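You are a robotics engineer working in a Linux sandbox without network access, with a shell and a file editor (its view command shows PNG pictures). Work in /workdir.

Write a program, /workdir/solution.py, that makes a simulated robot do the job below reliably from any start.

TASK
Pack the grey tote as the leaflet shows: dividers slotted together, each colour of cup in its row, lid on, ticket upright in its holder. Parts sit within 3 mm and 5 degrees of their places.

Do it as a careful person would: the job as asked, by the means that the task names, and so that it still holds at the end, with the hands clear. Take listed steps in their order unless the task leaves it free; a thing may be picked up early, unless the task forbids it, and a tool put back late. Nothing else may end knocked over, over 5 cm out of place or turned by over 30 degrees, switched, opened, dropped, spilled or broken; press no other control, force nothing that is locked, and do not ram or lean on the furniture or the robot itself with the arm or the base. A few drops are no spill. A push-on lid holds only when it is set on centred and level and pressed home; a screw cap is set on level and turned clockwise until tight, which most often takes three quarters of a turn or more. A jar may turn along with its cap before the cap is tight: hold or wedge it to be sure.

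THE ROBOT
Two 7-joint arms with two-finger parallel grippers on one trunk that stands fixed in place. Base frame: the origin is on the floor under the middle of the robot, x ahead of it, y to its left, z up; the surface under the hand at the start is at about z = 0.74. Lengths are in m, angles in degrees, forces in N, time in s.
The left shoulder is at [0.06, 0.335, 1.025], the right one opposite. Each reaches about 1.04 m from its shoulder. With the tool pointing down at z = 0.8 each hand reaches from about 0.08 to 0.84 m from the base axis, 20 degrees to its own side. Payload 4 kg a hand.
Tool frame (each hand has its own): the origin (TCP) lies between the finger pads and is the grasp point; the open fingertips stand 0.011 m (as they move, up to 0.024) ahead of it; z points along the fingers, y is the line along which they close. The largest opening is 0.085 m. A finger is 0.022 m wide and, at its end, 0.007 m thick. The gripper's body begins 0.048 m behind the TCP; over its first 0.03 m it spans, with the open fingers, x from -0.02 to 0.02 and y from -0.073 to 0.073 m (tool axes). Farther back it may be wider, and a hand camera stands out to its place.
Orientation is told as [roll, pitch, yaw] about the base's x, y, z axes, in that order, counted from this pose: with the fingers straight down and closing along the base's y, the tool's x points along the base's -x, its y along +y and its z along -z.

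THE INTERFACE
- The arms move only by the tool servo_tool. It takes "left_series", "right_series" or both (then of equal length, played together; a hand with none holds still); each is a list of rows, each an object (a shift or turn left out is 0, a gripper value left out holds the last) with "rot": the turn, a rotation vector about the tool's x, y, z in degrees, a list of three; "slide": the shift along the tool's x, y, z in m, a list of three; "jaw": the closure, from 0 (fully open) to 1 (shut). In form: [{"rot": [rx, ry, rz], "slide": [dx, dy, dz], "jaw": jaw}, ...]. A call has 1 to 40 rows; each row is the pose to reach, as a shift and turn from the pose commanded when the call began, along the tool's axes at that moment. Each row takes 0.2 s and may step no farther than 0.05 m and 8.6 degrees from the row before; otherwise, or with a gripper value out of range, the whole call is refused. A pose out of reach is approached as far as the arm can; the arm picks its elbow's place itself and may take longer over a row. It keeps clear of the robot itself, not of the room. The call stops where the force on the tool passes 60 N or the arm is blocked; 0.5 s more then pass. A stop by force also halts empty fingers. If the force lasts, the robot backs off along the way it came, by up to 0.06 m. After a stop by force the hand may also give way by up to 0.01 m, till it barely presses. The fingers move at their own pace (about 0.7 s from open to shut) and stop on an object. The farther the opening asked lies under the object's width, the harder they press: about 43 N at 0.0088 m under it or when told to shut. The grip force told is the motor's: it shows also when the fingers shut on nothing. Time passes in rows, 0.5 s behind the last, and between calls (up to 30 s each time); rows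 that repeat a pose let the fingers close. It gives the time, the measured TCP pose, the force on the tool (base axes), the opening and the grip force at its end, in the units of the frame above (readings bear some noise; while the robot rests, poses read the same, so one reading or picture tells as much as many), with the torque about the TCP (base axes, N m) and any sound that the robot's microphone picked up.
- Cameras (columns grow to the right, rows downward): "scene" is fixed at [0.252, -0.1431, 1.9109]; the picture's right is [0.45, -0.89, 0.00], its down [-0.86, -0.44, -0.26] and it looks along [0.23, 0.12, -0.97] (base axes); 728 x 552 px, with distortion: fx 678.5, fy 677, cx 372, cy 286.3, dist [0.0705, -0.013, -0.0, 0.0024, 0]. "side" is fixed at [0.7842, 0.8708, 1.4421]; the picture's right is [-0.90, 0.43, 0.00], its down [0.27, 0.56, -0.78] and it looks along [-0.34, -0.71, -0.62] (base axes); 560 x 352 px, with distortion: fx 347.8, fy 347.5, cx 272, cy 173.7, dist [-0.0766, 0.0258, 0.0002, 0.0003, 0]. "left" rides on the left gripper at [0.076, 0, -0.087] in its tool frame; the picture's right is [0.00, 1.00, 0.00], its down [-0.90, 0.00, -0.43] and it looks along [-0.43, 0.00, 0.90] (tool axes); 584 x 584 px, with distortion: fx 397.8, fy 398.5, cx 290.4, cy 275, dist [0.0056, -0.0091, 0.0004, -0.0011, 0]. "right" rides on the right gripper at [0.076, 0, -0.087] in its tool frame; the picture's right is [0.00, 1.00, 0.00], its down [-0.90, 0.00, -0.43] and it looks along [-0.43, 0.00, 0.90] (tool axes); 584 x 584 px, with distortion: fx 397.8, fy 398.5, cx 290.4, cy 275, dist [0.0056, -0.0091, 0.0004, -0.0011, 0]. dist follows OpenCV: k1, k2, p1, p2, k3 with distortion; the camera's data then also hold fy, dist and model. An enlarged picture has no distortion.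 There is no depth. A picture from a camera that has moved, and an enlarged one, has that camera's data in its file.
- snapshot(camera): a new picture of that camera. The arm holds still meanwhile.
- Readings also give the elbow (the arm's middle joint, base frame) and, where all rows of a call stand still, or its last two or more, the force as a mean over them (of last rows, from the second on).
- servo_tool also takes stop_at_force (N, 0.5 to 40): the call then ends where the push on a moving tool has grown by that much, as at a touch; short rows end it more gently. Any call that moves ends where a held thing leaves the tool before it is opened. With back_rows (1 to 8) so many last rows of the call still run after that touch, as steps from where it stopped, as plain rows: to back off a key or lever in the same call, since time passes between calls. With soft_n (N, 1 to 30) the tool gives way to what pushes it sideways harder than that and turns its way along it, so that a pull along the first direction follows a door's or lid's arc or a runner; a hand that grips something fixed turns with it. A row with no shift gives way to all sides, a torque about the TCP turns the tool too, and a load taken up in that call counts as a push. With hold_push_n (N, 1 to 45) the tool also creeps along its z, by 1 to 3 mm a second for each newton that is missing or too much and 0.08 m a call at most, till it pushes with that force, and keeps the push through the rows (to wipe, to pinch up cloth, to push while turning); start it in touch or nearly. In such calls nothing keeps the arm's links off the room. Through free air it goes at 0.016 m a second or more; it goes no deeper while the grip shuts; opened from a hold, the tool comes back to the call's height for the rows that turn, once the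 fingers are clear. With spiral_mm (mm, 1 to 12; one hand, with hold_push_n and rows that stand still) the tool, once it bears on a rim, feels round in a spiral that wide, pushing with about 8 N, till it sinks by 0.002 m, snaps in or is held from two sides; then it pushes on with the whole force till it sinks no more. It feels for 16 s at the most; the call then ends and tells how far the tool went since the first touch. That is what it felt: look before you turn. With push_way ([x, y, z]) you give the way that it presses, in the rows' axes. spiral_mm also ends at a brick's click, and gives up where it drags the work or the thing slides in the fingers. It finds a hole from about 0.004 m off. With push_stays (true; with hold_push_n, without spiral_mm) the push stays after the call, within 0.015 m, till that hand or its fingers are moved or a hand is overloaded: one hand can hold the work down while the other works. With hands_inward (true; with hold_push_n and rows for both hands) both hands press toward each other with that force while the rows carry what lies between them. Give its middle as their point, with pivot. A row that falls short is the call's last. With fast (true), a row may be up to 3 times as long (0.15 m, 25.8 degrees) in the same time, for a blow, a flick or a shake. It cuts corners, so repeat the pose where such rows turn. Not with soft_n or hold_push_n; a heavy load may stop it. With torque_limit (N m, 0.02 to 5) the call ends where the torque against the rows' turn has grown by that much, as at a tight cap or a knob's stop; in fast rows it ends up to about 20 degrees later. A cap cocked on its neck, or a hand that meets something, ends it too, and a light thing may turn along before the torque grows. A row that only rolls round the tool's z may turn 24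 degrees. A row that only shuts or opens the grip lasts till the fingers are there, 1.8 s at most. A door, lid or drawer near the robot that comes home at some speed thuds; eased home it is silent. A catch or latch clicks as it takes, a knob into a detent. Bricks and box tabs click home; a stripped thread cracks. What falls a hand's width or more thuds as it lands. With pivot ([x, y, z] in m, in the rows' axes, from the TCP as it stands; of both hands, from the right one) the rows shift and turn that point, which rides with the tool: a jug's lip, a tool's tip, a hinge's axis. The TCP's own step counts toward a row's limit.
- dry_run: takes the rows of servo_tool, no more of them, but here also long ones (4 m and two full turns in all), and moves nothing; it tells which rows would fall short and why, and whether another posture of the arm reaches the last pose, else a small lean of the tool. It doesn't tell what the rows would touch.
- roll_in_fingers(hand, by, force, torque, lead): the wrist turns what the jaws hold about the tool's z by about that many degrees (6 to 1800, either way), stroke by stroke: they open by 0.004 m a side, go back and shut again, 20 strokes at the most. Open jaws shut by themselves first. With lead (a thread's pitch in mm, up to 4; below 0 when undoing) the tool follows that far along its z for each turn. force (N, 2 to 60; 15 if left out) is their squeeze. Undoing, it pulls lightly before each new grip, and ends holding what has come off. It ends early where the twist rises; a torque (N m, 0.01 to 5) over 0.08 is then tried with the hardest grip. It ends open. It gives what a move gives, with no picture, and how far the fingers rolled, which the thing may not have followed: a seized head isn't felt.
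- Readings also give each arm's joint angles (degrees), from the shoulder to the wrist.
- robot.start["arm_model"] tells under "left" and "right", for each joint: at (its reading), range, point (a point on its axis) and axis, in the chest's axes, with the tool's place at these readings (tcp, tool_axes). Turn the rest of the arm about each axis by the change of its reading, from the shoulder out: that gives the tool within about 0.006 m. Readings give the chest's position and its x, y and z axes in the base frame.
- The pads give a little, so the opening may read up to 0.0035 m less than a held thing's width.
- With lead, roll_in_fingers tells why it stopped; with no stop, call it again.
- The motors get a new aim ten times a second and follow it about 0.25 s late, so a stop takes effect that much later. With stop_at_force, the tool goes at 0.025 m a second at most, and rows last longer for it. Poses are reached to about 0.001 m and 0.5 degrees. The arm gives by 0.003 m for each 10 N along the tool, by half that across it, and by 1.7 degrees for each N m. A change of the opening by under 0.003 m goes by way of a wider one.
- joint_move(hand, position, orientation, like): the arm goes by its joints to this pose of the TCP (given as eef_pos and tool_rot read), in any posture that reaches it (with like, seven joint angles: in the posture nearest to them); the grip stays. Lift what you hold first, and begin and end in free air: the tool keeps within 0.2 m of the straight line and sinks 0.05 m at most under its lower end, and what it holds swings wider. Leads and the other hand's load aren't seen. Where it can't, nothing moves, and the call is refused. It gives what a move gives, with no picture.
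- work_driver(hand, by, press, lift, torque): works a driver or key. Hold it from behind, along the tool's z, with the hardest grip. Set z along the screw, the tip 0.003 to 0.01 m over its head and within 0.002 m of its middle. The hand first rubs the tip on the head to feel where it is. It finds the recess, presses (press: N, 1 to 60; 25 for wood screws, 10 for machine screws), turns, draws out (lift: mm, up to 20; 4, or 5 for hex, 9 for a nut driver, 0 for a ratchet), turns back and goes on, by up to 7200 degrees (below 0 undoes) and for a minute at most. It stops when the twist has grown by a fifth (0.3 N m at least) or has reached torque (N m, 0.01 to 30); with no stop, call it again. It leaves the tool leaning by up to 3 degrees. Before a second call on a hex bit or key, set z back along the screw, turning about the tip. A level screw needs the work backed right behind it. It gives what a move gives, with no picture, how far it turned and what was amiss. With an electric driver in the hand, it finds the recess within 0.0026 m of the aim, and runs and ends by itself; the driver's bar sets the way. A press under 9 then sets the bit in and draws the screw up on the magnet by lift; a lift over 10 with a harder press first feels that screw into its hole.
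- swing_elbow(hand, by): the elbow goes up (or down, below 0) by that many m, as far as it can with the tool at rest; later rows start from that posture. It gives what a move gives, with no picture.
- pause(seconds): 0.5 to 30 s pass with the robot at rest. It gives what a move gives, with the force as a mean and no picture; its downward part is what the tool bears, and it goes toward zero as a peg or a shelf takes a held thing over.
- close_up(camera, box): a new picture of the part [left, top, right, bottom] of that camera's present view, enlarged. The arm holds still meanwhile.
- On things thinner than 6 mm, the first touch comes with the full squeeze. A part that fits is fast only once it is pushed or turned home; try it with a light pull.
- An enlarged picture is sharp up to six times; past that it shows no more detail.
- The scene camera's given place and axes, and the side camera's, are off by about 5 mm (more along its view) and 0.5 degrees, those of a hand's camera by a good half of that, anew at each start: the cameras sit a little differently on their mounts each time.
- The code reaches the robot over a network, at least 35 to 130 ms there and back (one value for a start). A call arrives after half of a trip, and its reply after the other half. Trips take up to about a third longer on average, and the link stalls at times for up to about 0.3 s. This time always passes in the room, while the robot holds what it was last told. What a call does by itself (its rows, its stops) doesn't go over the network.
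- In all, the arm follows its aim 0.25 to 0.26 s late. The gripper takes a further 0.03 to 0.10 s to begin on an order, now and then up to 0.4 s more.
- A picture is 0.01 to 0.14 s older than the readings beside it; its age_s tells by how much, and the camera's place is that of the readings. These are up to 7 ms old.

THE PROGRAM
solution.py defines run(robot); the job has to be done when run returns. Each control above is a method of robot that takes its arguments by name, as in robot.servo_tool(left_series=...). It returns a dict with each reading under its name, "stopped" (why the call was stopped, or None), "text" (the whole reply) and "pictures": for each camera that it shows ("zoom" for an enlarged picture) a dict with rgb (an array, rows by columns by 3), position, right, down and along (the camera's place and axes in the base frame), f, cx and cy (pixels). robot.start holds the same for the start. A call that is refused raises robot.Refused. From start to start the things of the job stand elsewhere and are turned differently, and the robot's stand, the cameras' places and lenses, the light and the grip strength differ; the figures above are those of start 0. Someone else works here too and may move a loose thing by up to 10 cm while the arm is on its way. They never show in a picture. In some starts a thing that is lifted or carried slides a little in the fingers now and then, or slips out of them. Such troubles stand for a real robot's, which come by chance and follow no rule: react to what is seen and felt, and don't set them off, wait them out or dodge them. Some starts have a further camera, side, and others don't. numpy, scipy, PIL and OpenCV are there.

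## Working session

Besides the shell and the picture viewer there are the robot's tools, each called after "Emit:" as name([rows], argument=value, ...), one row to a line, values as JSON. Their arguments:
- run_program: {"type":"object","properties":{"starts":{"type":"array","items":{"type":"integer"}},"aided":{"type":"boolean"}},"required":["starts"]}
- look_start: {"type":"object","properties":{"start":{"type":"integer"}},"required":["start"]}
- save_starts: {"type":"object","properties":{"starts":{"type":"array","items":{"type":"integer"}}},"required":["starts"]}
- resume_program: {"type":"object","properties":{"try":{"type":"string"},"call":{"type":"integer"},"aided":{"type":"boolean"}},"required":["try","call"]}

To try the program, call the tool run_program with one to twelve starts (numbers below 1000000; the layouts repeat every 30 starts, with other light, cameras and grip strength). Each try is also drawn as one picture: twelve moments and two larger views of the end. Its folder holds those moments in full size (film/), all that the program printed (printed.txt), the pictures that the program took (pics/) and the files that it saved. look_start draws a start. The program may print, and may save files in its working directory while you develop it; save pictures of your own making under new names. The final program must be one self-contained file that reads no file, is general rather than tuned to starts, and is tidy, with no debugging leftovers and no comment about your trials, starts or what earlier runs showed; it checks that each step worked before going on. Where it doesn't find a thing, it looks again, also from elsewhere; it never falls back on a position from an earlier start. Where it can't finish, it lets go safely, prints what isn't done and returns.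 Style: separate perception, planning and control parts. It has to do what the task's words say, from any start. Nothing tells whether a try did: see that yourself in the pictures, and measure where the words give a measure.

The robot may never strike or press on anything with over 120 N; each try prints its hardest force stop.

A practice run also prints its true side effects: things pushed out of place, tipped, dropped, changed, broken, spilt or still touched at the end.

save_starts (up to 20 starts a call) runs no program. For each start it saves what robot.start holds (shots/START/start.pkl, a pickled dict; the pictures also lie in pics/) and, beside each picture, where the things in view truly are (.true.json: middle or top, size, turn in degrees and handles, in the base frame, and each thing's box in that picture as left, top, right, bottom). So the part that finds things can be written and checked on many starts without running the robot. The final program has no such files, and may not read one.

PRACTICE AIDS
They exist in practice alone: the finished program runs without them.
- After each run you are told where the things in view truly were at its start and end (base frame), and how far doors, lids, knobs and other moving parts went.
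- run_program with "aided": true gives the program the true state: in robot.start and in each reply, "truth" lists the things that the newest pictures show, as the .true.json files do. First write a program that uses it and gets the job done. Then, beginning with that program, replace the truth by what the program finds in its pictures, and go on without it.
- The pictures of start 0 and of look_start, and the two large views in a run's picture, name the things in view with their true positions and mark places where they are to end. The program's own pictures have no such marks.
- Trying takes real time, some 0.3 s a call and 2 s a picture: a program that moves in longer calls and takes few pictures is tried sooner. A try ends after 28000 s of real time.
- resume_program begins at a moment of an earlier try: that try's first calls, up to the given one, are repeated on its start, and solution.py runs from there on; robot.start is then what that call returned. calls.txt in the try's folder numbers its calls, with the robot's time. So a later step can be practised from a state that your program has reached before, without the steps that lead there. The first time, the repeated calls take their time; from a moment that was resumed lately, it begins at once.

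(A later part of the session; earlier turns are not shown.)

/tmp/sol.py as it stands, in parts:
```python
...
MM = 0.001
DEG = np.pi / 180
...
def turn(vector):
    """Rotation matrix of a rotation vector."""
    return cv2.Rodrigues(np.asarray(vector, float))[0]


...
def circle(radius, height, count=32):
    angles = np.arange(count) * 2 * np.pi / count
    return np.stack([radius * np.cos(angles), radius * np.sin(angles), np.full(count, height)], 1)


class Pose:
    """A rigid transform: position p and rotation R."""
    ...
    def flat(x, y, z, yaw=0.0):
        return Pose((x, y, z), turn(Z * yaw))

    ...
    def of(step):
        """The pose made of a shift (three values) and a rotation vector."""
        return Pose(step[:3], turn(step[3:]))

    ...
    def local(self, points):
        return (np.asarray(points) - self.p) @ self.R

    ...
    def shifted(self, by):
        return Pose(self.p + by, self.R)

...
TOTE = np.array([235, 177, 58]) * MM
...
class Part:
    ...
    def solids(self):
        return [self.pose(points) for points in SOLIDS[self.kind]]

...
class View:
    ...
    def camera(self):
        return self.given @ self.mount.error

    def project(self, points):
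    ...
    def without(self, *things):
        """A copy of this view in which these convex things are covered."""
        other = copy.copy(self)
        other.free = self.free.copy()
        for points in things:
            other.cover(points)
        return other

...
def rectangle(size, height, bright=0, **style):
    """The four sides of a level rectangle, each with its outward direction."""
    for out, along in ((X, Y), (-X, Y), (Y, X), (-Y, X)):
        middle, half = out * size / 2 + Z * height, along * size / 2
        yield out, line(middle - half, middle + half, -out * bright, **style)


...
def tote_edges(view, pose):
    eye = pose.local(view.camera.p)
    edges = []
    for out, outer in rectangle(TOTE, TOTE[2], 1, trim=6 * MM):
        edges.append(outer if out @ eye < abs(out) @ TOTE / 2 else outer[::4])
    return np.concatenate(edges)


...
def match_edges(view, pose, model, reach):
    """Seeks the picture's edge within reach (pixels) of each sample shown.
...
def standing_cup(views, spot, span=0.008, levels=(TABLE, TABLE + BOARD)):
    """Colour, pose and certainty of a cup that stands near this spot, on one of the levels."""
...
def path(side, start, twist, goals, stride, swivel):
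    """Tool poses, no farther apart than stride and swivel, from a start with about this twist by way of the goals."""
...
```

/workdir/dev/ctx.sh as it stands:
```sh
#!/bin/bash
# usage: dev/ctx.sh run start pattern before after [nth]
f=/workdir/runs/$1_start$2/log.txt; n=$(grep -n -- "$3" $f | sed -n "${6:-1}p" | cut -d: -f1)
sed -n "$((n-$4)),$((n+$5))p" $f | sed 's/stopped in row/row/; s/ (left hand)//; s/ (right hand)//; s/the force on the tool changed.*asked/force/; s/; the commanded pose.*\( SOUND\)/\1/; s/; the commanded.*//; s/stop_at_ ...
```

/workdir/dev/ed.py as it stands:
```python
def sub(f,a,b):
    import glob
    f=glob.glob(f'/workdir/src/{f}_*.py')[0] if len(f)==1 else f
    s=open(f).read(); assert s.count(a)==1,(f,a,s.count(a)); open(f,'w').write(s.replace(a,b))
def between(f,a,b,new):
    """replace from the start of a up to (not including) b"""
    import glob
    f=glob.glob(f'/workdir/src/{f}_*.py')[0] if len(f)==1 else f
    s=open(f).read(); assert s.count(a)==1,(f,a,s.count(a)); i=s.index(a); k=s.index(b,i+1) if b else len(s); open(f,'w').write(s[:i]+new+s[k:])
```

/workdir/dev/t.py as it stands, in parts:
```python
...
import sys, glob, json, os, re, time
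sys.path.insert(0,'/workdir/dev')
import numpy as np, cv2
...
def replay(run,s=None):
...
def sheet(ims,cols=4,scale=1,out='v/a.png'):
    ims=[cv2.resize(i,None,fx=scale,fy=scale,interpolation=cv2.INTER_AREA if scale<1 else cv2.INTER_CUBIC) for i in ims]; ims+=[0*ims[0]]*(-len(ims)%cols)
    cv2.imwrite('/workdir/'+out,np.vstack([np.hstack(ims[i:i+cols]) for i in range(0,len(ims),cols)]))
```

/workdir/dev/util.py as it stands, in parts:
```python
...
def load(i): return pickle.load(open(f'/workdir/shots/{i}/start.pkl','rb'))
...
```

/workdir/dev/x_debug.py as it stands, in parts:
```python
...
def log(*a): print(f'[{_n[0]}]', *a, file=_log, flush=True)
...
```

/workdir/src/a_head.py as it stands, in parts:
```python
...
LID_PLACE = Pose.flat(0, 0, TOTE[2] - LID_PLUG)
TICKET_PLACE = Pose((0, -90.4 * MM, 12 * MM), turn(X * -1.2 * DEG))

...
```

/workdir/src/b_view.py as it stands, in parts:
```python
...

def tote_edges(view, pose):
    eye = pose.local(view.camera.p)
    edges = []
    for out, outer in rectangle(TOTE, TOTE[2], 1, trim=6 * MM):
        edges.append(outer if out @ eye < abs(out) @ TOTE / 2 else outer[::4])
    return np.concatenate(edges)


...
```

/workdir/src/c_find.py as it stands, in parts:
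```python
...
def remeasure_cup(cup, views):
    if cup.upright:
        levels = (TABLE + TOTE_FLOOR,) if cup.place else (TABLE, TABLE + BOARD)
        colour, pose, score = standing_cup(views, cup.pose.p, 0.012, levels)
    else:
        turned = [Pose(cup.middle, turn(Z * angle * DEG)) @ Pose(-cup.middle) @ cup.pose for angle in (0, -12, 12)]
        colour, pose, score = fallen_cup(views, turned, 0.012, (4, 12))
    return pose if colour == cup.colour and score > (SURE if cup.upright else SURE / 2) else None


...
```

```bash
cd /workdir && dev/ctx.sh 018 123 "does not go in" 16 1 | grep -v "look "; echo; dev/ctx.sh 018 125 "does not go in" 22 1| grep -v "look "; echo; grep -n "LOWER left [12][0-9]\|LOWER left [3-9][0-9]" runs/01[678]*/log.txt | cut -c1-80
```

```text
[109] MEASURE long divider [602.8 312.  748.1] yaw 86.4 tilt 0.0 shift [ 0.  -0.   0.1]
[110] s l 4  [601.6 313.3 814.9] w12.0 el12 F [0.4 0.7 0.3]  
[111] s l 1  [602.6 312.7 814.8] w12.0 el12 F [-0.3 -0.4 -0.4]  
[112] s l 2 {'saf': 6} [602.7 312.3 783.3] w12.0 el12 F [ 0.5 -0.3 -0.1]  
[112] LOWER left -1.3
[113] s l 1  [602.8 312.2 783.9] w12.0 el12 F [ 0.5 -0.3  0.8]  
[114] s l 1  [602.8 312.2 783.9] w2.7 el12 F [-0.1 -0.4  0.2]  
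[114] GRIP 2.7
[115] s l 7  [603.6 312.1 866.8] w2.7 el13 F [ 0.1  0.4 -0.6]  
[116] s l 15  [559.9 -68.8 868. ] w2.7 el6 F [-0.2  0.8 -0.3]  
[117] TOTE [569.3 -43.4 740. ] yaw -17.2 tilt 0.0
[118] s l 2  [559.9 -70.3 845.1] w2.7 el6 F [ 1.1 -0.7  1. ]  
[119] s l 1  [560.  -70.4 845.3] w2.7 el6 F [-0.1  0.1  0. ]  
[120] s l 4 {'saf': 15} [561.6 -72.3 799.5] w2.7 el4 F [0.3 0.7 1.3] STOP row 4: the force on the tool changed by as much as w 
[120] LOWER left 21.0
[120] REGROUP the long divider does not go in
[121] s l 9  [561.5 -72.  905.8] w2.7 el6 F [ 0.   0.3 -0.3]  

[155] MEASURE short divider [504.5 391.2 748.7] yaw -90.1 tilt 0.0 shift [-0.2 -0.   0.2]
[156] s l 4  [505.3 391.8 814.4] w12.1 el16 F [ 0.6 -0.3 -0.1]  
[157] s l 1  [505.2 391.9 814.2] w12.1 el16 F [-0.1 -0.6  0.1]  
[158] s l 1  [504.6 391.  814.1] w12.1 el16 F [-0.4  0.3  0. ]  
[159] s l 2 {'saf': 6} [504.2 391.7 784.4] w12.1 el16 F [-0.3 -0.9  0.6]  
[159] LOWER left -0.8
[160] s l 1  [504.2 391.6 784.5] w2.8 el15 F [0.6 0.8 0.6]  
[160] GRIP 2.8
[161] s l 7  [503.7 391.2 866.9] w2.8 el15 F [ 0.2 -0.6  0.2]  
[162] s l 16  [529.1 165.5 864.9] w2.8 el2 F [ 0.4  0.9 -0.8]  
[163] s l 8  [542.4  51.  864.8] w2.8 el12 F [ 0.8  0.2 -0.6]  
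[164] TOTE [599.8  65.3 740. ] yaw -168.0 tilt 0.0
[165] s l 2  [544.2  52.9 843.2] w2.8 el12 F [ 0.  -0.2 -0.2]  
[166] s l 1  [544.2  53.3 844.3] w2.8 el12 F [0.2 0.2 0.8]  
[167] s l 1  [543.7  53.8 844.5] w2.8 el12 F [ 0.   0.2 -0.2]  
[168] s l 1  [542.7  52.8 844.2] w2.8 el12 F [ 0.  -0.6 -0.4]  
[169] s l 1  [542.7  53.1 844.3] w2.8 el12 F [0.7 0.1 0.4]  
[170] s l 1  [542.9  53.5 844.4] w2.8 el12 F [ 0.  -0.2  0.2]  
[171] s l 1  [542.9  53.5 844.5] w2.8 el12 F [0.  0.2 0.7]  
[172] s l 4 {'saf': 15} [542.9  53.6 806.6] w2.8 el11 F [-0.4  0.1 -0.9] STOP row 4: the force on the tool changed by as much as w
[172] LOWER left 28.1
[172] REGROUP the short divider does not go in
[173] s l 9  [543.5  54.6 907.5] w2.8 el11 F [-0.1 -0.1  0.6]  

runs/016_start120/log.txt:893:[656] LOWER left 15.0
runs/016_start122/log.txt:102:[73] LOWER left 19.0
runs/016_start122/log.txt:121:[88] LOWER left 26.8
runs/016_start122/log.txt:128:[93] LOWER left 24.6
runs/016_start122/log.txt:135:[98] LOWER left 27.4
runs/016_start122/log.txt:1094:[796] LOWER left 33.8
runs/016_start122/log.txt:1224:[898] LOWER left 15.1
runs/016_start122/log.txt:1229:[902] LOWER left 15.0
runs/016_start122/log.txt:1234:[906] LOWER left 15.1
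runs/016_start132/log.txt:91:[63] LOWER left 27.7
runs/016_start132/log.txt:102:[72] LOWER left 27.1
runs/016_start132/log.txt:109:[77] LOWER left 21.9
runs/016_start132/log.txt:117:[83] LOWER left 27.6
runs/016_start132/log.txt:166:[120] LOWER left 23.8
runs/016_start132/log.txt:175:[127] LOWER left 23.4
runs/016_start132/log.txt:188:[138] LOWER left 22.9
runs/016_start132/log.txt:195:[143] LOWER left 23.2
runs/016_start132/log.txt:203:[149] LOWER left 22.5
runs/016_start132/log.txt:215:[159] LOWER left 22.7
runs/016_start132/log.txt:223:[165] LOWER left 22.4
runs/016_start132/log.txt:232:[173] LOWER left 21.7
runs/016_start132/log.txt:237:[177] LOWER left 22.4
runs/016_start132/log.txt:266:[200] LOWER left 45.9
runs/016_start132/log.txt:273:[205] LOWER left 46.1
runs/016_start132/log.txt:282:[212] LOWER left 45.9
runs/016_start132/log.txt:290:[218] LOWER left 45.9
runs/016_start132/log.txt:297:[223] LOWER left 45.4
runs/016_start132/log.txt:305:[229] LOWER left 46.1
runs/016_start132/log.txt:312:[234] LOWER left 21.8
runs/016_start132/log.txt:315:[236] LOWER left 21.7
runs/016_start132/log.txt:320:[240] LOWER left 11.7
runs/018_start123/log.txt:161:[120] LOWER left 21.0
runs/018_start123/log.txt:169:[126] LOWER left 13.9
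runs/018_start125/log.txt:245:[172] LOWER left 28.1
runs/018_start132/log.txt:828:[605] LOWER left 37.8
```

```bash
cd /workdir && python3 - <<'E'
import sys; sys.path.insert(0,'dev')
from t import *
R=replay('018',129)
tt=R[21].scene.tote
ims=[]
for i,pt in ((15,(0.1145,0.029,0.025)),(15,(0,0.0855,0.025)),(15,(0,-0.0855,0.025)),(9,(0,0.0855,0.025)),(9,(0,-0.0855,0.025)),(18,(0.1145,0.029,0.025)),(18,(-0.1145,0.029,0.025)),(16,(-0.1145,0.029,0.025))):
    v=R[i]; c=v.project(tt(np.array([pt])))[0]
    im=cv2.imread(v.name); im=cv2.getRectSubPix(im,(70,70),(float(c[0]),float(c[1]))); im=cv2.resize(im,None,fx=5,fy=5,interpolation=cv2.INTER_CUBIC)
    im=cv2.normalize(im,None,0,255,cv2.NORM_MINMAX)
    for z in (4,22,40,58):
        q=(v.project(tt(np.array([[pt[0],pt[1],z/1000]])))[0]-c+34.5+.5)*5-.5
        cv2.circle(im,(int(q[0]),int(q[1])),2,(0,0,255),-1)
    ims.append(im)
sheet(ims,4,1)
E
```

```text
(no output)
```

View /workdir/v/a.png

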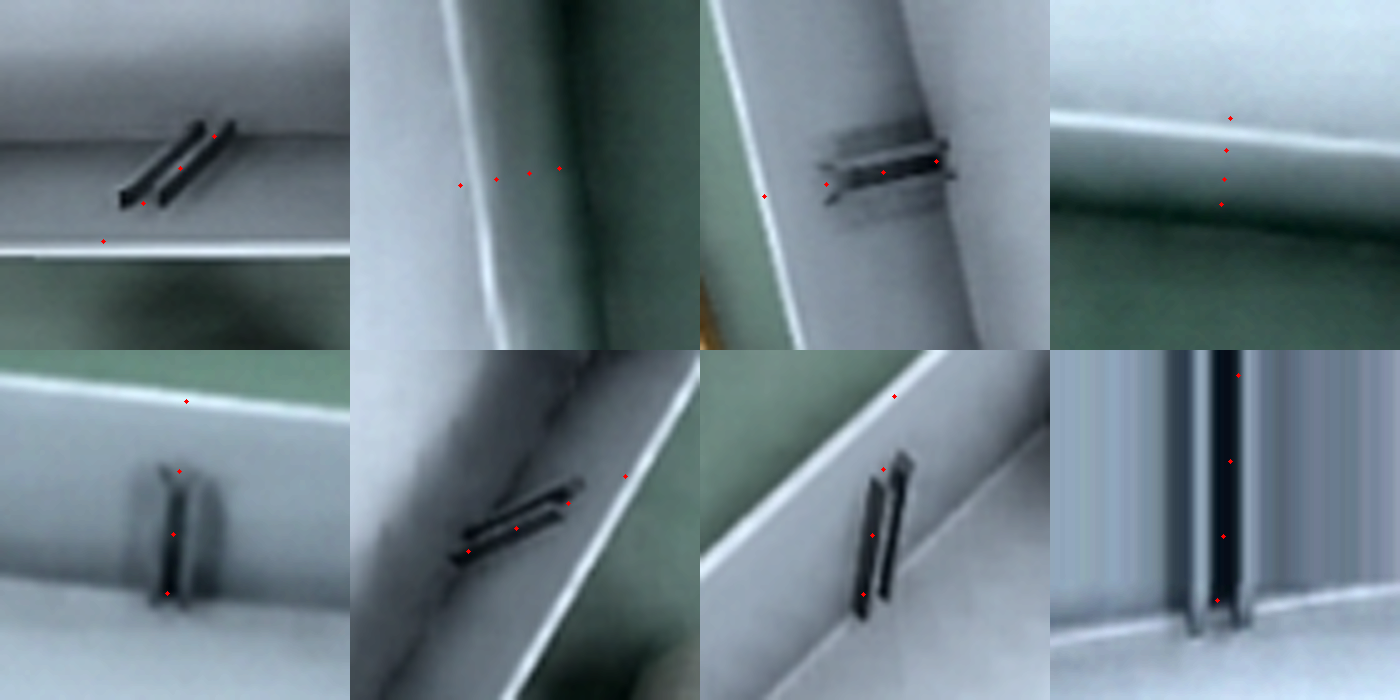

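```bash
cd /workdir && cat > dev/desc.py <<'E'
import sys,re,glob,numpy as np
np.set_printoptions(precision=1,suppress=True,linewidth=200)
for d in sorted(glob.glob(f'/workdir/runs/{sys.argv[1]}_start*')):
    last=None; out={}
    for l in open(d+'/log.txt'):
        m=re.search(r'servo (\w) (\d+) (\{.*\})? ?\[\s*(\S+)\s+(\S+)\s+(\S+?)\s*\]',l)
        if m:
            p=np.array([float(m[4]),float(m[5]),float(m[6])])
            if last is not None and m[3] and 'stop_at' in m[3] and last[2]-p[2]>25 and 'STOP' not in l: out.setdefault((m[1],int(m[2])),[]).append((p-last)[:2])
            last=p
    print(d[-8:],' | '.join(f'{k[0]}{k[1]} n{len(v)} m{np.mean(v,0)} sd{np.std(v,0)}' for k,v in sorted(out.items()) if len(v)>2))
E
python3 dev/desc.py 018
```

```text
start122 
start123 l2 n8 m[ 0.  -0.3] sd[0.4 0.4] | l4 n6 m[0.4 0. ] sd[1.3 1. ] | r2 n33 m[-0. -0.] sd[0.8 0.8] | r4 n10 m[0.1 0.3] sd[0.7 0.9]
start125 l2 n11 m[-0.2 -0. ] sd[0.7 0.8] | l4 n7 m[ 0.2 -0.1] sd[0.4 0.4] | r2 n14 m[-0.3 -0.2] sd[0.6 0.8] | r4 n7 m[0.2 0.7] sd[0.6 1. ]
start127 
start129 l2 n12 m[-0.2  0.1] sd[0.6 0.7] | l4 n9 m[0.3 0. ] sd[0.9 1. ] | r2 n10 m[-0.  -0.7] sd[0.8 1. ] | r4 n7 m[ 0.3 -0.1] sd[1.  0.8]
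start130 l2 n5 m[-0.1  0.1] sd[0.3 0.8] | l4 n5 m[0.4 0. ] sd[0.2 0.7] | r2 n16 m[-0.1  0. ] sd[0.5 0.5] | r4 n9 m[0.3 0.1] sd[0.6 0.5]
start131 l2 n5 m[-0.1 -0.2] sd[0.8 0.4] | l4 n5 m[-0.1 -0.4] sd[0.5 0.4] | r2 n11 m[-0.4 -0.1] sd[0.8 0.7] | r4 n7 m[ 0.8 -0.4] sd[0.7 0.5]
start132 l2 n14 m[-0.1  0. ] sd[1.3 1.3] | l4 n8 m[-0.5 -0.1] sd[1.1 1.2] | r2 n13 m[-0.2 -0.4] sd[0.8 0.9] | r4 n6 m[0.4 0.1] sd[0.9 0.7]
```

```bash
cd /workdir && cat > dev/resid2.py <<'E'
import sys; sys.path.insert(0,'/workdir/dev')
from t import *
def sides(v,tt):
    out=[]; eye=tt.local(v.camera.p)
    for o,e in rectangle(TOTE,TOTE[2],1,trim=6*MM):
        loc,seen,nor,n=match_edges(v,tt,lambda a,b:e,5)
        if len(loc)<8: out.append('    -   '); continue
        p=v.project(tt(loc)); q=v.project(tt(loc+o*MM)); r=((seen-p)*nor).sum(1)/((q-p)*nor).sum(1)
        out.append(f"{np.median(r):5.1f}{'*' if o@eye>abs(o)@TOTE/2 else ' '}{len(loc):2d}")
    return ' '.join(out)
for s in sys.argv[2:]:
    s=int(s); R=replay(sys.argv[1],s); tt=None; print(s,'   +x   -x   +y   -y')
    for i in range(len(R)):
        v=R[i]
        if 'orbit' not in v.tag and 'bring' not in v.tag: continue
        if tt is None: tt=[R[k].scene.tote for k in range(i,i+20) if 'take' in R[k].tag][0]
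        if v.load: v=v.without(v.tool(v.load.solids[0]))
        print(' ',i,v.side[0],v.tag[-5:],np.round(tt.local(v.camera.p)*1000),sides(v,tt))
        if 'bring' in v.tag: break
E
python3 dev/resid2.py 018 129 123 125
```

```text
129    +x   -x   +y   -y
  8 r orbit [ -1.  -3. 320.]  -0.9 44   0.3 41  -0.5 53  -0.3 58
  9 r orbit [  0. 169. 344.]  -0.6 44  -0.1 44   0.5*58  -0.9 58
  10 r orbit [ -1.  -3. 301.]  -0.4 42  -0.2 30  -0.3 58  -0.3 42
  11 r orbit [ 51.  62. 475.]  -0.2 44   0.3 44   0.1 58   0.1 58
  12 r orbit [ 22.   7. 391.]  -0.0 44  -0.3 44  -0.4 58   0.1 58
  13 r orbit [ -1.  -1. 323.]  -0.8 43     -     -0.3 58  -0.1 50
  14 l orbit [ -0.  -0. 320.]  -0.3 39  -0.8 44   0.1 56  -1.2 58
  15 l orbit [  3. 173. 344.]  -0.4 43  -0.6 34   0.2*54  -0.9 58
  16 l orbit [  3.   0. 304.]  -0.1 37     -     -0.7 46  -0.3 57
  17 l orbit [  1.  -1. 484.]  -0.3 44  -0.2 44  -0.2 58  -0.2 58
  18 l orbit [   4. -175.  346.]   0.0 44  -1.1 44  -0.7 58   0.0*58
  19 l orbit [  4.  -3. 323.]  -0.4 44  -0.5 40  -0.1 58  -0.7 55
  22 l bring [-74.  34. 218.]     -        -      0.3 41  -1.3 27
123    +x   -x   +y   -y
  14 r orbit [  1.   4. 323.]  -0.5 44  -0.5 30   0.6 46  -1.4 58
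  15 r orbit [   3. -171.  346.]  -0.4 44  -0.4 44  -0.8 58   0.2*58
  16 r orbit [  3.   2. 304.]  -0.9 30  -0.1 41  -0.2 43  -0.8 58
  17 r orbit [  5.   1. 483.]  -0.1 44  -0.0 44   0.1 58  -0.3 58
  18 r orbit [-47. 131. 364.]  -0.5 44   0.1 44   0.1*58  -0.2 58
  19 r orbit [  1.  -2. 324.]  -1.3 30   0.4 44  -0.3 58  -0.3 46
  20 l orbit [  1.  -4. 315.]   0.0 29  -0.8 44  -1.0 42   0.4 58
  21 l orbit [-33. -63. 376.]  -0.4 44  -0.3 44  -0.4 58   0.1 58
  22 l orbit [ -2.   0. 293.]     -     -0.3 34  -0.2 58  -0.5 46
  23 l orbit [ -3.  -2. 475.]  -0.1 44  -0.2 44  -0.1 58  -0.2 58
  24 l orbit [ -1. 172. 338.]  -0.2 44  -0.4 44   0.6*58  -0.9 58
  25 l orbit [  0.   5. 315.]  -0.4 44  -0.5 39  -0.3 58  -0.3 41
  28 l bring [ 75.  26. 210.]     -        -     -1.2 39   0.3 31
125    +x   -x   +y   -y
  8 r orbit [  3.  -3. 315.]  -0.6 44  -0.3 44  -0.3 54  -0.7 58
  9 r orbit [  64. -147.  344.]  -0.0 44  -1.0 44  -1.6 58   0.6*58
  10 r orbit [  1.  -1. 296.]  -0.3 44  -0.3 14  -0.4 58  -0.2 45
  11 r orbit [  2.  -4. 473.]  -0.2 44  -0.2 44  -0.2 58  -0.2 58
  12 r orbit [  2. 168. 338.]  -0.3 44  -0.2 31   1.5*51  -1.6 56
  13 r orbit [  1.   2. 315.]  -0.2 44  -0.9 29  -0.3 44  -0.7 58
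  14 l orbit [  3.  -1. 320.]  -0.3 44  -1.0 33  -0.7 58  -0.5 45
  15 l orbit [   3. -171.  342.]  -0.6 44  -0.1 36  -0.9 58   0.5*56
  16 l orbit [  4.  -1. 299.]  -0.5 44  -0.5 24  -0.4 42  -0.5 58
  17 l orbit [  4.  -1. 478.]  -0.3 44  -0.1 44  -0.8 58   0.4 58
  18 l orbit [ 57. 135. 356.]  -0.2 44  -0.6 42  -0.1*58  -0.8 52
  19 l orbit [  2.  -0. 320.]  -0.3 34  -0.3 44  -0.4 46  -0.3 58
  22 l bring [-76.  26. 217.]     -        -     -1.1 42  -0.0 34
```

```bash
cd /workdir && cat > dev/calx.py <<'E'
import sys; sys.path.insert(0,'/workdir/dev')
from t import *
from scipy.optimize import least_squares
for s in sys.argv[2:]:
    s=int(s); R=replay(sys.argv[1],s); data=[]; tt=None
    for i in range(len(R)):
        v=R[i]
        if 'take' in v.tag: break
    tt=v.scene.tote
    for k in range(i):
        v=R[k]; loc,seen,nor,n=match_edges(v,tt,tote_edges,4)
        if len(loc)>60: data.append((v,loc,seen,nor,copy.copy(v.mount.error),v.focal.copy(),v.given))
    def res(x,use):
        x=x*use; out=[]
        T=Pose.flat(tt.p[0]+x[0]*MM,tt.p[1]+x[1]*MM,tt.p[2]+x[2]*MM,tt.yaw+x[3]*DEG)
        for v,loc,seen,nor,m,f,g in data:
            a=0 if v.side=='left' else 1
            v.mount.error=m@Pose.of(x[5+6*a:11+6*a]*np.array([MM]*3+[DEG]*3)); v.focal=f*(1+x[17+a]/100)
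            v.given=g.shifted(x[19:22]*MM*(a-.5))
            l=loc.copy(); l[:,0]-=x[4]*MM*np.sign(l[:,0])*(abs(l[:,0])>0.117); l[:,1]-=x[4]*MM*np.sign(l[:,1])*(abs(l[:,1])>0.088)
            out.append(((v.project(T(l))-seen)*nor).sum(1))
        return np.concatenate(out+[x*0.05])
    base=np.zeros(22); base[[0,1,3]]=1; base[5:17]=1
    for name,extra in (('base',[]),('z',[2]),('z+shrink',[2,4]),('+focal',[2,4,17,18]),('+arms',[2,4,19,20,21])):
        use=base.copy(); use[extra]=1
        r=least_squares(res,np.zeros(22),args=(use,),loss='cauchy',f_scale=0.7); e=res(r.x,use)[:-22]
        print(s,f'{name:9s} mad {np.median(abs(e)):.3f}',np.round(r.x[:5],2),np.round(r.x[5:11],1),np.round(r.x[17:],2))
E
python3 dev/calx.py 018 129 123 125 132
```

```text
129 base      mad 0.275 [  -0.     -0.08 -106.51   -0.01  -19.15] [ 0.3 -0.3 -1.2 -0.1 -0.   0. ] [0. 0. 0. 0. 0.]
129 z         mad 0.250 [ -0.05  -0.08  -0.93  -0.02 -30.38] [ 0.3 -0.5 -0.2 -0.1 -0.   0. ] [0. 0. 0. 0. 0.]
129 z+shrink  mad 0.242 [-0.05 -0.09 -0.92 -0.02  0.07] [ 0.3 -0.5 -0.1 -0.1 -0.   0. ] [0. 0. 0. 0. 0.]
129 +focal    mad 0.189 [-0.04 -0.05 -1.06 -0.01  0.13] [ 0.2 -1.  -1.5 -0.1 -0.   0. ] [0.54 0.41 0.   0.   0.  ]
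129 +arms     mad 0.167 [ 0.02  0.02 -1.12 -0.03  0.1 ] [ 0.3 -0.8 -0.2 -0.1 -0.   0. ] [-1.52 -1.64 -0.57 -0.59  0.67]
123 base      mad 0.238 [  0.01   0.19 406.55   0.04 876.71] [-0.1  0.2 -0.7 -0.   0.  -0.1] [0. 0. 0. 0. 0.]
123 z         mad 0.197 [ -0.05   0.27  -1.01   0.02 109.03] [ 0.   0.1  0.4  0.  -0.  -0. ] [0. 0. 0. 0. 0.]
123 z+shrink  mad 0.189 [-0.04  0.26 -1.02  0.02 -0.11] [ 0.1  0.3  0.1  0.  -0.  -0. ] [0. 0. 0. 0. 0.]
123 +focal    mad 0.176 [-0.06  0.23 -1.09  0.01 -0.07] [-0.   0.1 -0.1  0.  -0.  -0. ] [0.13 0.59 0.   0.   0.  ]
123 +arms     mad 0.161 [-0.1   0.23 -0.93  0.01 -0.18] [-0.1 -0.1 -0.5 -0.   0.  -0. ] [ 8.5   8.29  0.59 -0.76  0.4 ]
125 base      mad 0.250 [-0.15 -0.02 -1.78  0.11 31.65] [-0.3  0.1 -1.1 -0.   0.1 -0.1] [0. 0. 0. 0. 0.]
125 z         mad 0.205 [-0.03 -0.   -1.51  0.07  5.95] [-0.2 -0.2  0.5 -0.   0.1 -0.1] [0. 0. 0. 0. 0.]
125 z+shrink  mad 0.204 [-0.04 -0.   -1.5   0.07  0.04] [-0.2 -0.2  0.6 -0.   0.1 -0.1] [0. 0. 0. 0. 0.]
125 +focal    mad 0.186 [-0.05  0.   -1.56  0.12  0.23] [-0.3  0.1 -0.5  0.1  0.1 -0.1] [0.64 0.21 0.   0.   0.  ]
125 +arms     mad 0.165 [-0.03  0.01 -1.56  0.13  0.03] [-0.2 -0.1 -0.1 -0.   0.1 -0.1] [ 7.06 -5.85 -0.04  0.04  1.41]
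132 base      mad 0.218 [-0.03 -0.    0.12 -0.05  1.28] [ 0.2  0.  -0.2 -0.  -0.   0. ] [0. 0. 0. 0. 0.]
132 z         mad 0.233 [ 0.02  0.02 -0.87 -0.06  5.96] [ 0.2 -0.2  0.7 -0.  -0.   0. ] [0. 0. 0. 0. 0.]
132 z+shrink  mad 0.234 [ 0.02  0.02 -0.85 -0.06  0.05] [ 0.2 -0.3  0.8 -0.  -0.   0. ] [0. 0. 0. 0. 0.]
132 +focal    mad 0.199 [-0.01  0.03 -0.97 -0.06  0.04] [ 0.1 -0.3 -0.4 -0.  -0.   0. ] [0.42 0.63 0.   0.   0.  ]
132 +arms     mad 0.237 [ 0.04 -0.07 -0.78 -0.04  0.06] [ 0.2 -0.2  0.6  0.  -0.   0. ] [ 4.47 -9.87 -0.02  0.4   0.19]
```

```bash
cd /workdir && grep -h "PACKED ticket\|THREAD" runs/018_start{123,125,129,130,132}/log.txt | cut -c1-90; echo; dev/ctx.sh 018 123 "THREAD" 16 22 2 | grep -v "look "; tail -30 runs/018_start123/printed.txt | cut -c1-200
```

```text
[132] THREAD True left 0.9
[795] THREAD True left -0.1
[803] PACKED ticket [ 0.  -0.5 -2.   1.7 -0.6  0.2]
[831] THREAD True left 0.9
[839] PACKED ticket [-0.7 -0.5 -2.1  2.  -0.6  0.2]
[860] THREAD True left 0.1
[868] PACKED ticket [ 0.1 -0.5 -1.9  2.  -0.6  0.2]
[874] PACKED ticket [ 0.1 -0.5 -2.   2.  -0.5  0.2]
[904] THREAD True left 1.4
[912] PACKED ticket [-0.7 -0.5 -1.8  3.  -0.7  0.1]
[943] THREAD True left -0.5
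[951] PACKED ticket [-0.7 -0.4 -1.7  2.  -0.5  0.2]
[976] THREAD True left -0.4
[985] PACKED ticket [ 0.2 -0.5 -1.9  2.2 -0.5  0.2]
[991] PACKED ticket [-0.  -0.5 -2.1  2.4 -0.4  0.1]
[1018] THREAD True left 0.4
[1026] PACKED ticket [ 0.3 -0.5 -2.5  2.5 -0.5  0. ]
[1048] THREAD True left 0.2
[1056] PACKED ticket [-0.8 -0.5 -1.3  2.  -0.7  0. ]
[1087] THREAD True left 0.9
[1095] PACKED ticket [-0.1 -0.5 -1.7  2.  -0.6  0.4]
[696] THREAD True left -0.0
[704] PACKED ticket [-0.9 -0.  -0.1  1.1  1.5 -0.1]
[590] THREAD True left 0.7
[598] PACKED ticket [-0.6 -0.3 -1.2  1.   0.3 -0. ]
[548] THREAD True left 0.7
[556] PACKED ticket [ 0.6 -0.4 -1.2  1.3 -0.1  0. ]
[768] THREAD True left -1.2
[776] PACKED ticket [ 0.5  0.2 -1.9 -0.3 -0.6 -0.2]

[780] s r 5 {'saf': 3.5} [ 544.7 -135.3  854.5] w1.6 el13 F [ 0.2 -0.7  1. ] STOP row 5: the force on the tool changed by as much 
[781] s r 1  [ 541.8 -135.7  856.9] w1.6 el12 F [-0.4  0.5 -0.1]  
[782] s r 1  [ 542.6 -134.7  857.5] w1.6 el13 F [-0.4 -1.7 -0.5]  
[783] s r 1  [ 542.2 -135.   857.1] w1.6 el13 F [ 1.3 -0.1  0. ]  
[784] s r 1  [ 542.4 -134.9  857.3] w1.6 el13 F [-1.1 -0.5  0.4]  
[785] s r 1  [ 542.9 -135.9  857.4] w1.6 el13 F [0.  0.2 0.2]  
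[786] s r 1  [ 542.8 -135.6  857.5] w1.6 el13 F [-0.2 -0.5 -0.1]  
[787] s r 5 {'saf': 3.5} [ 542.9 -135.4  855.7] w1.6 el13 F [-0.5  0.4 -0.7] STOP row 3: the force on the tool changed by as much 
[788] s r 1  [ 543.9 -136.   858.8] w1.6 el13 F [-0.3  0.1 -0.7]  
[789] s r 1  [ 544.9 -136.6  859. ] w1.6 el13 F [ 1.2  0.8 -0.2]  
[790] s r 1  [ 545.3 -136.1  859. ] w1.6 el13 F [ 0.3  0.7 -0.9]  
[791] s r 1  [ 545.1 -136.2  859.4] w1.6 el13 F [-0.2  0.5 -0.1]  
[792] s r 5 {'saf': 3.5} [ 544.6 -135.4  854.6] w1.6 el13 F [ 0.3 -0.2  1.5] STOP row 5: the force on the tool changed by as much 
[793] s r 1  [ 541.5 -135.1  857.8] w1.6 el12 F [-0.2  1.2  0.7]  
[794] s r 5 {'saf': 3.5} [ 541.6 -134.6  849.3] w1.6 el12 F [ 0.3  2.1 -0.1]  
[795] s r 7 {'saf': 5} [ 541.4 -134.9  830.9] w1.6 el12 F [0.2 1.5 1.4]  
[795] THREAD True left -0.1
[796] s r 2 {'saf': 4} [ 543.8 -134.4  831.3] w1.6 el13 F [ 0.6  1.7 -0.2]  
[797] s r 1  [ 544.2 -134.1  831.4] w14.0 el13 F [-0.7  0.4  0.1]  
[798] s r 3  [ 544.2 -134.7  867.1] w14.0 el14 F [-0.4  0.1  0.3]  
[799] s r 14  [ 530.6 -137.   915.7] w14.0 el17 F [0.2 0.  0.3]  
[801] s r 16  [ 536.  -139.9  915.9] w14.0 el8 F [-0.6 -0.2 -0.8]  
[802] s r 11  [ 539.3 -140.6  915.8] w14.0 el1 F [ 0.   0.4 -0.3]  
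[803] TOTE [573.6 -49.8 740. ] yaw -17.1 tilt 0.0
[803] PACKED ticket [ 0.  -0.5 -2.   1.7 -0.6  0.2]
[803] TAKE ticket [ 546.9 -136.7  750. ] yaw -16.8 tilt 0.8 right cost 1.55 free 0.014 pitch -10
[804] s r 16  [ 534.5 -139.8  914.6] w14.0 el11 F [-0.6  0.1  0. ]  
[805] s r 11  [ 530.9 -139.   914.4] w14.0 el17 F [ 0.4  0.1 -0.2]  
[807] s r 16  [ 536.6 -140.   914.6] w14.0 el9 F [ 0.  -0.4 -0.5]  
[808] s r 11  [ 539.8 -142.3  914.1] w14.0 el0 F [-0.5 -0.8  0. ]  
[809] MEASURE ticket [ 546.8 -136.9  750.4] yaw -16.8 tilt 0.5 shift [-0.  -0.3  0.4]
[810] s r 15  [ 548.7 -138.2  865.9] w14.0 el11 F [ 0.3 -0.8  0.4]  
[811] MEASURE ticket [ 546.7 -137.2  750.4] yaw -16.8 tilt 0.5 shift [-0.2 -0.3  0. ]
[812] s r 2  [ 548.3 -138.7  852.7] w14.0 el12 F [ 0.5  0.3 -1.1]  
the first look round: the right arm did not get there: it fell short
a long divider: the long divider does not go in
a white cup: no arm can bring a white cup to its place
the ticket: the ticket does not come to sit in its place
the ticket: the ticket does not come to sit in its place
The tote is packed.
```

```bash
cd /workdir && python3 - <<'E'
import sys; sys.path.insert(0,'dev')
from ed import *
sub('a','TICKET_PLACE = Pose((0, -90.4 * MM, 12 * MM), turn(X * -1.2 * DEG))','TICKET_PLACE = Pose((0, -90.4 * MM, 10.5 * MM))')
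E
dev/ctx.sh 018 125 "no longer" 26 0 1 | grep -v "servo\|swing\| s [lr] \|STOCK\|sweep"; grep -n "TAKE\|no longer" runs/018_start125/log.txt | grep -B1 "no longer" | cut -c1-120;  echo; dev/ctx.sh 018 132 "fingers missed" 14 0 1; echo;  dev/ctx.sh 018 132 "met something" 10 0 1
```

```text
[350] TOTE [600.9  67.6 740. ] yaw -168.2 tilt 0.0
[350] SETBACK measure the green cup is no longer where it was
467:[330] TAKE green cup [ 563.9 -378.5  747.9] yaw 0.0 tilt 0.0 right cost 1.13 free 0.0 pitch 8
500:[350] SETBACK measure the green cup is no longer where it was
501:[350] REGROUP the green cup is no longer where it was
--
766:[541] TAKE white cup [337.2 627.6 764.2] yaw 180.0 tilt 87.0 left cost 1.77 free 0.06 pitch -87
794:[563] SETBACK measure the white cup is no longer where it was
795:[563] REGROUP the white cup is no longer where it was

[310] s r 14  [ 359.3 -381.   980.7] w0.2 el1 F [0.6 0.5 0.8]  
[311] s l 16  [420.2  68.9 850.5] w0.2 el18 F [-0.5  0.5 -0.4]  
[312]    look 51 l pack/fill/take
[312] MEASURE blue cup [419.   69.8 740. ] yaw 0.0 tilt 0.0 shift [-0.7  0.  -0.2]
[313] s l 16  [418.8  69.1 836.1] w0.2 el0 F [-0.8 -0.4  0. ]  
[314] s l 16  [418.4  70.2 818.7] w0.2 el18 F [ 0.5 -0.6 -0.7]  
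[315] s l 1  [417.   69.9 817.8] w0.2 el19 F [-0.2  0.   1.1]  
[316] s l 1  [418.8  70.3 816.8] w0.2 el19 F [ 0.  -0.9  0.6]  
[317] s l 2 {'saf': 6} [417.5  69.5 776. ] w0.2 el19 F [-0.1  0.3  0.1]  
[317] LOWER left -0.9
[318] s l 1  [417.9  69.5 776.5] w0.2 el19 F [-0.4 -0.3  0.9]  
[319] s l 1  [419.3  69.7 776.3] w0.2 el19 F [-0.4  0.7  0.2]  
[320] s l 1  [419.5  69.9 777.3] w16.7 el19 F [0.3 0.1 0.5]  
[320] GRIP 16.7
[320] SETBACK take the fingers missed the blue cup

[597]    swing r 0  [ 769.  -230.8  821.1] w0.0 el10 F [-1.2 -0.5  1.1]  
[598] s r 8  [ 769.  -230.8  821.3] w0.0 el9 F [-0.7  0.6  0.1]  
[599] s r 4  [ 768.2 -231.2  821. ] w0.0 el2 F [0.7 0.4 0.5]  
[600]    swing r 0  [ 768.1 -231.2  820.7] w0.0 el1 F [ 0.4 -0.4  0.4]  
[601] s r 8  [ 767.8 -230.7  819.8] w0.0 el1 F [ 0.4 -0.2  0.7]  
[602] s r 3  [ 768.1 -231.3  819.9] w0.0 el11 F [ 0.2 -0.6  0.1]  
[603]    swing r 0  [ 768.1 -231.3  820. ] w0.0 el11 F [ 1.1 -0.7 -0.6]  
[604] s r 6  [ 767.2 -230.7  819.3] w0.0 el3 F [0.4 0.3 0.3]  
[605] s r 6 {'saf': 6} [ 767.4 -231.8  816.2] w0.0 el13 F [ 0.1 -0.1  0. ]  
[605] LOWER left 37.8
[605] SETBACK take the fingers met something on their way to the white cup
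```

```bash
cd /workdir && dev/ctx.sh 018 132 "fingers missed" 0 16 1; grep -n "look" runs/018_start125/log.txt | awk -F'[][]' '($2>=330 && $2<=336) || ($2>=541 && $2<=548)'; sed -n 766,776p runs/018_start125/log.txt | cut -c1-120; awk -F'[][]' '$2==350 || $2==563' runs/018_start125/log.txt | grep STOCK | cut -c1-90
```

```text
[320] SETBACK take the fingers missed the blue cup
[320] REGROUP the fingers missed the blue cup
[321] s l 1  [419.2  69.9 776.2] w0.0 el18 F [-0.8 -0.5  0. ]  
[322] s l 7  [417.7  68.9 854.4] w0.0 el19 F [ 0.9 -0.4  0.6]  
[322] TAKE blue cup [419.   69.8 740. ] yaw 0.0 tilt 0.0 left cost 2.60 free 0.0 pitch -0
[323] s l 10  [419.3  71.2 855.2] w0.0 el8 F [0.5 0.1 1. ]  
[324]    look 52 l pack/fill/take
[325] s l 16  [ 634.2  536.2 1065.6] w85.1 el5 F [-0.6 -0.3  0.4]  
[326]    look 53 l take/measure/look_again/sweep
[327] s l 9  [ 346.1  622.1 1072.4] w85.1 el1 F [-0.1 -0.1 -1.2]  
[328]    look 54 l take/measure/look_again/sweep
[329] s l 6  [ 295.1  429.5 1071.5] w85.1 el3 F [ 0.3 -0.1 -0.4]  
[330]    look 55 l take/measure/look_again/sweep
[331] s l 8  [ 422.4  203.5 1074.3] w85.1 el24 F [-0.6  0.5 -0.3]  
[332]    look 56 l take/measure/look_again/sweep
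[333]    swing l 0  [ 422.8  204.1 1074.1] w85.1 el19 F [-0.7  0.3  0.8]  
[334] s l 12  [281.1 581.4 999.3] w85.1 el3 F [0.7 0.3 0.7]  
463:[330]    look 57 r pack/sits/inspect
469:[332]    look 58 r pack/fill/take
472:[335]    look 59 l take/measure/look_again/sweep
762:[541]    look 91 r pack/sits/inspect
769:[544]    look 92 l fill/choose/take/close_views
771:[546]    look 93 l take/measure/look_again/sweep
773:[548]    look 94 l take/measure/look_again/sweep
[541] TAKE white cup [337.2 627.6 764.2] yaw 180.0 tilt 87.0 left cost 1.77 free 0.06 pitch -87
[542]    servo r 16  [ 358.3 -378.5  979.9] w0.0 el1 F [ 0.5 -0.1  0.5]  
[543]    servo l 8  [260.  626.  883.5] w85.3 el1 F [ 1.  -0.7  0.1]  
[544]    look 92 l fill/choose/take/close_views
[545]    servo l 16  [ 639.3  290.6 1079.1] w85.3 el4 F [-0.8 -0.4 -0.1]  
[546]    look 93 l take/measure/look_again/sweep
[547]    servo l 9  [ 357.8  415.7 1079.1] w85.3 el1 F [-0.8 -0.2 -0.3]  
[548]    look 94 l take/measure/look_again/sweep
[549]    servo l 6  [ 307.1  227.5 1079.7] w85.3 el23 F [-0.7 -0.2  0.3]  
[550]    look 95 l take/measure/look_again/sweep
[551]    servo l 9  [ 456.    36.9 1096.7] w85.3 el25 F [-0.3  0.6 -0.3]  
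[350] STOCK ticket [502.1 244.1 747.7] yaw 89.9 tilt 0.4
[350] STOCK lid [791.  363.8 751.2] yaw 8.4 tilt 1.0
[350] STOCK green cup [ 478.7 -301.   758.4] yaw -180.0 tilt 87.5
[350] STOCK white cup [ 510.4 -214.3  748. ] yaw 0.0 tilt 0.0
[350] STOCK white cup [ 656.9 -486.   740. ] yaw 0.0 tilt 0.0
[350] STOCK green cup [ 628.  -374.7  748. ] yaw 0.0 tilt 0.0
[350] STOCK white cup [ 521.4 -479.9  740. ] yaw -0.0 tilt 0.0
[350] STOCK green cup [ 790.4 -326.2  748. ] yaw -0.0 tilt 0.0
[350] STOCK white cup [337.2 627.6 764.2] yaw 180.0 tilt 87.0
[350] STOCK white cup [ 798.2 -480.3  790.6] yaw 180.0 tilt 180.0
[350] STOCK flats 128 cloth 23881 tote [600.9  67.6 740. ] yaw -168.2 tilt 0.0
[563] STOCK ticket [503.5 244.7 747.6] yaw 89.8 tilt 0.4
[563] STOCK lid [795.1 360.9 748.1] yaw 7.7 tilt 0.4
[563] STOCK white cup [ 793.5 -476.8  740. ] yaw 0.0 tilt 0.0
[563] STOCK flats 106 cloth 6291 tote [601.8  66.6 740. ] yaw -168.5 tilt 0.0
```

```bash
cd /workdir && python3 - <<'E'
import sys; sys.path.insert(0,'dev')
from ed import *
sub('c',"        colour, pose, score = standing_cup(views, cup.pose.p, 0.012, levels)\n","        colour, pose, score = standing_cup(views, cup.pose.p, 0.012, levels)\n        pose = Pose.flat(*pose.p, cup.pose.yaw)\n")
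sub('b',"rectangle(TOTE, TOTE[2], 1, trim=6 * MM)","rectangle(TOTE, TOTE[2] - MM, 1, trim=6 * MM)")
sub('b','''def tote_edges(view, pose):\n''','''def tote_edges(view, pose):\n    """The rim is rounded, so its outline shows a little under its top."""\n''')
E
dev/ctx.sh 018 123 "fell short" 9 0 1; echo; grep -n "TAKE\|STOCK.*white\|no arm\|STEP" runs/018_start123/log.txt | grep -B16 -A8 "REGROUP no arm" | cut -c1-110
```

```text
[16]    look 3 l begin/get_bearings/sweep
[17] s l 16  [280.3 578.9 998.8] w85.0 el4 F [ 0.2 -0.1 -1. ]  
[18] s r 5  [ 408.7 -409.1 1111.2] w85.1 el16 F [0.4 0.2 0. ]  
[19]    look 4 r begin/get_bearings/sweep
[20] s r 10  [ 734.2 -412.3 1111.9] w85.1 el28 F [-0.2 -0.2 -0.1]  
[21]    look 5 r begin/get_bearings/sweep
[22] s r 9  [ 730.2 -166.2 1110.5] w85.1 el75 F [-0.5  0.3 -0.3]  
[23]    swing r 0  [ 730.2 -166.5 1110.8] w85.1 el74 F [-0.5 -0.7  0.7]  
[24] s r 4  [ 730.1 -164.5 1110.8] w85.1 el71 F [ 1.   0.3 -0.5]  
[24] REGROUP the right arm did not get there: it fell short

555:[396] STEP a green cup t=884 cpu=69
556:[396] TAKE green cup [ 886.5 -371.5  740. ] yaw -0.0 tilt 0.0 right cost 1.21 free 0.06 pitch -45
580:[415] TAKE green cup [ 510.1 -350.   747.7] yaw -135.1 tilt 0.1 right cost 1.57 free 0.0 pitch -0
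612:[438] STEP a white cup t=968 cpu=71
613:[438] TAKE white cup [ 614.3 -568.3  748. ] yaw 0.0 tilt 0.0 right cost 1.46 free 0.0 pitch -0
649:[465] STEP a white cup t=1014 cpu=73
650:[465] TAKE white cup [ 495.4 -420.6  747.9] yaw -0.0 tilt 0.0 right cost 1.38 free 0.0 pitch -8
679:[485] STEP a white cup t=1056 cpu=74
680:[485] TAKE white cup [ 420.4 -267.4  740. ] yaw 0.0 tilt 0.0 right cost 1.38 free 0.0 pitch -8
717:[513] STEP a white cup t=1104 cpu=75
718:[513] TAKE white cup [ 512.6 -565.6  762.3] yaw -90.2 tilt 87.2 right cost 1.09 free 0.06 pitch -110
744:[533] TAKE white cup [ 590.1 -331.1  767.5] yaw 146.2 tilt 87.2 right cost 0.93 free 0.06 pitch -87
769:[552] TAKE white cup [ 589.9 -421.2  766.9] yaw 152.1 tilt 87.1 right cost 0.93 free 0.06 pitch -87
789:[566] TAKE white cup [ 589.5 -331.5  766.9] yaw 153.7 tilt 86.9 right cost 0.93 free 0.06 pitch -87
812:[583] TAKE white cup [ 590.7 -422.1  767.1] yaw 152.1 tilt 87.0 right cost 0.93 free 0.06 pitch -87
859:[621] STOCK white cup [ 589.7 -332.1  765.9] yaw 150.1 tilt 85.4
861:[621] REGROUP no arm can bring a white cup to its place
862:[621] TAKE white cup [ 589.7 -332.1  765.9] yaw 150.1 tilt 85.4 right cost 0.93 free 0.06 pitch -87
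881:[634] TAKE white cup [ 740.9 -212.5  758.7] yaw 153.9 tilt 87.0 right cost 1.20 free 0.06 pitch -57
902:[649] TAKE white cup [739.6 201.4 768.2] yaw -148.3 tilt 87.1 left cost 1.95 free 0.06 pitch 57
932:[673] TAKE white cup [630.2 219.9 748.9] yaw -90.0 tilt 0.0 left cost 2.03 free 0.0 pitch 16
968:[700] STEP the check of the cups t=1515 cpu=117
987:[704] STEP the lid t=1522 cpu=118
988:[704] TAKE lid [768.4 365.3 749.1] yaw 80.4 tilt 0.7 left cost 1.48 free 0.034 pitch 10
1035:[742] STEP the ticket t=1582 cpu=121
```

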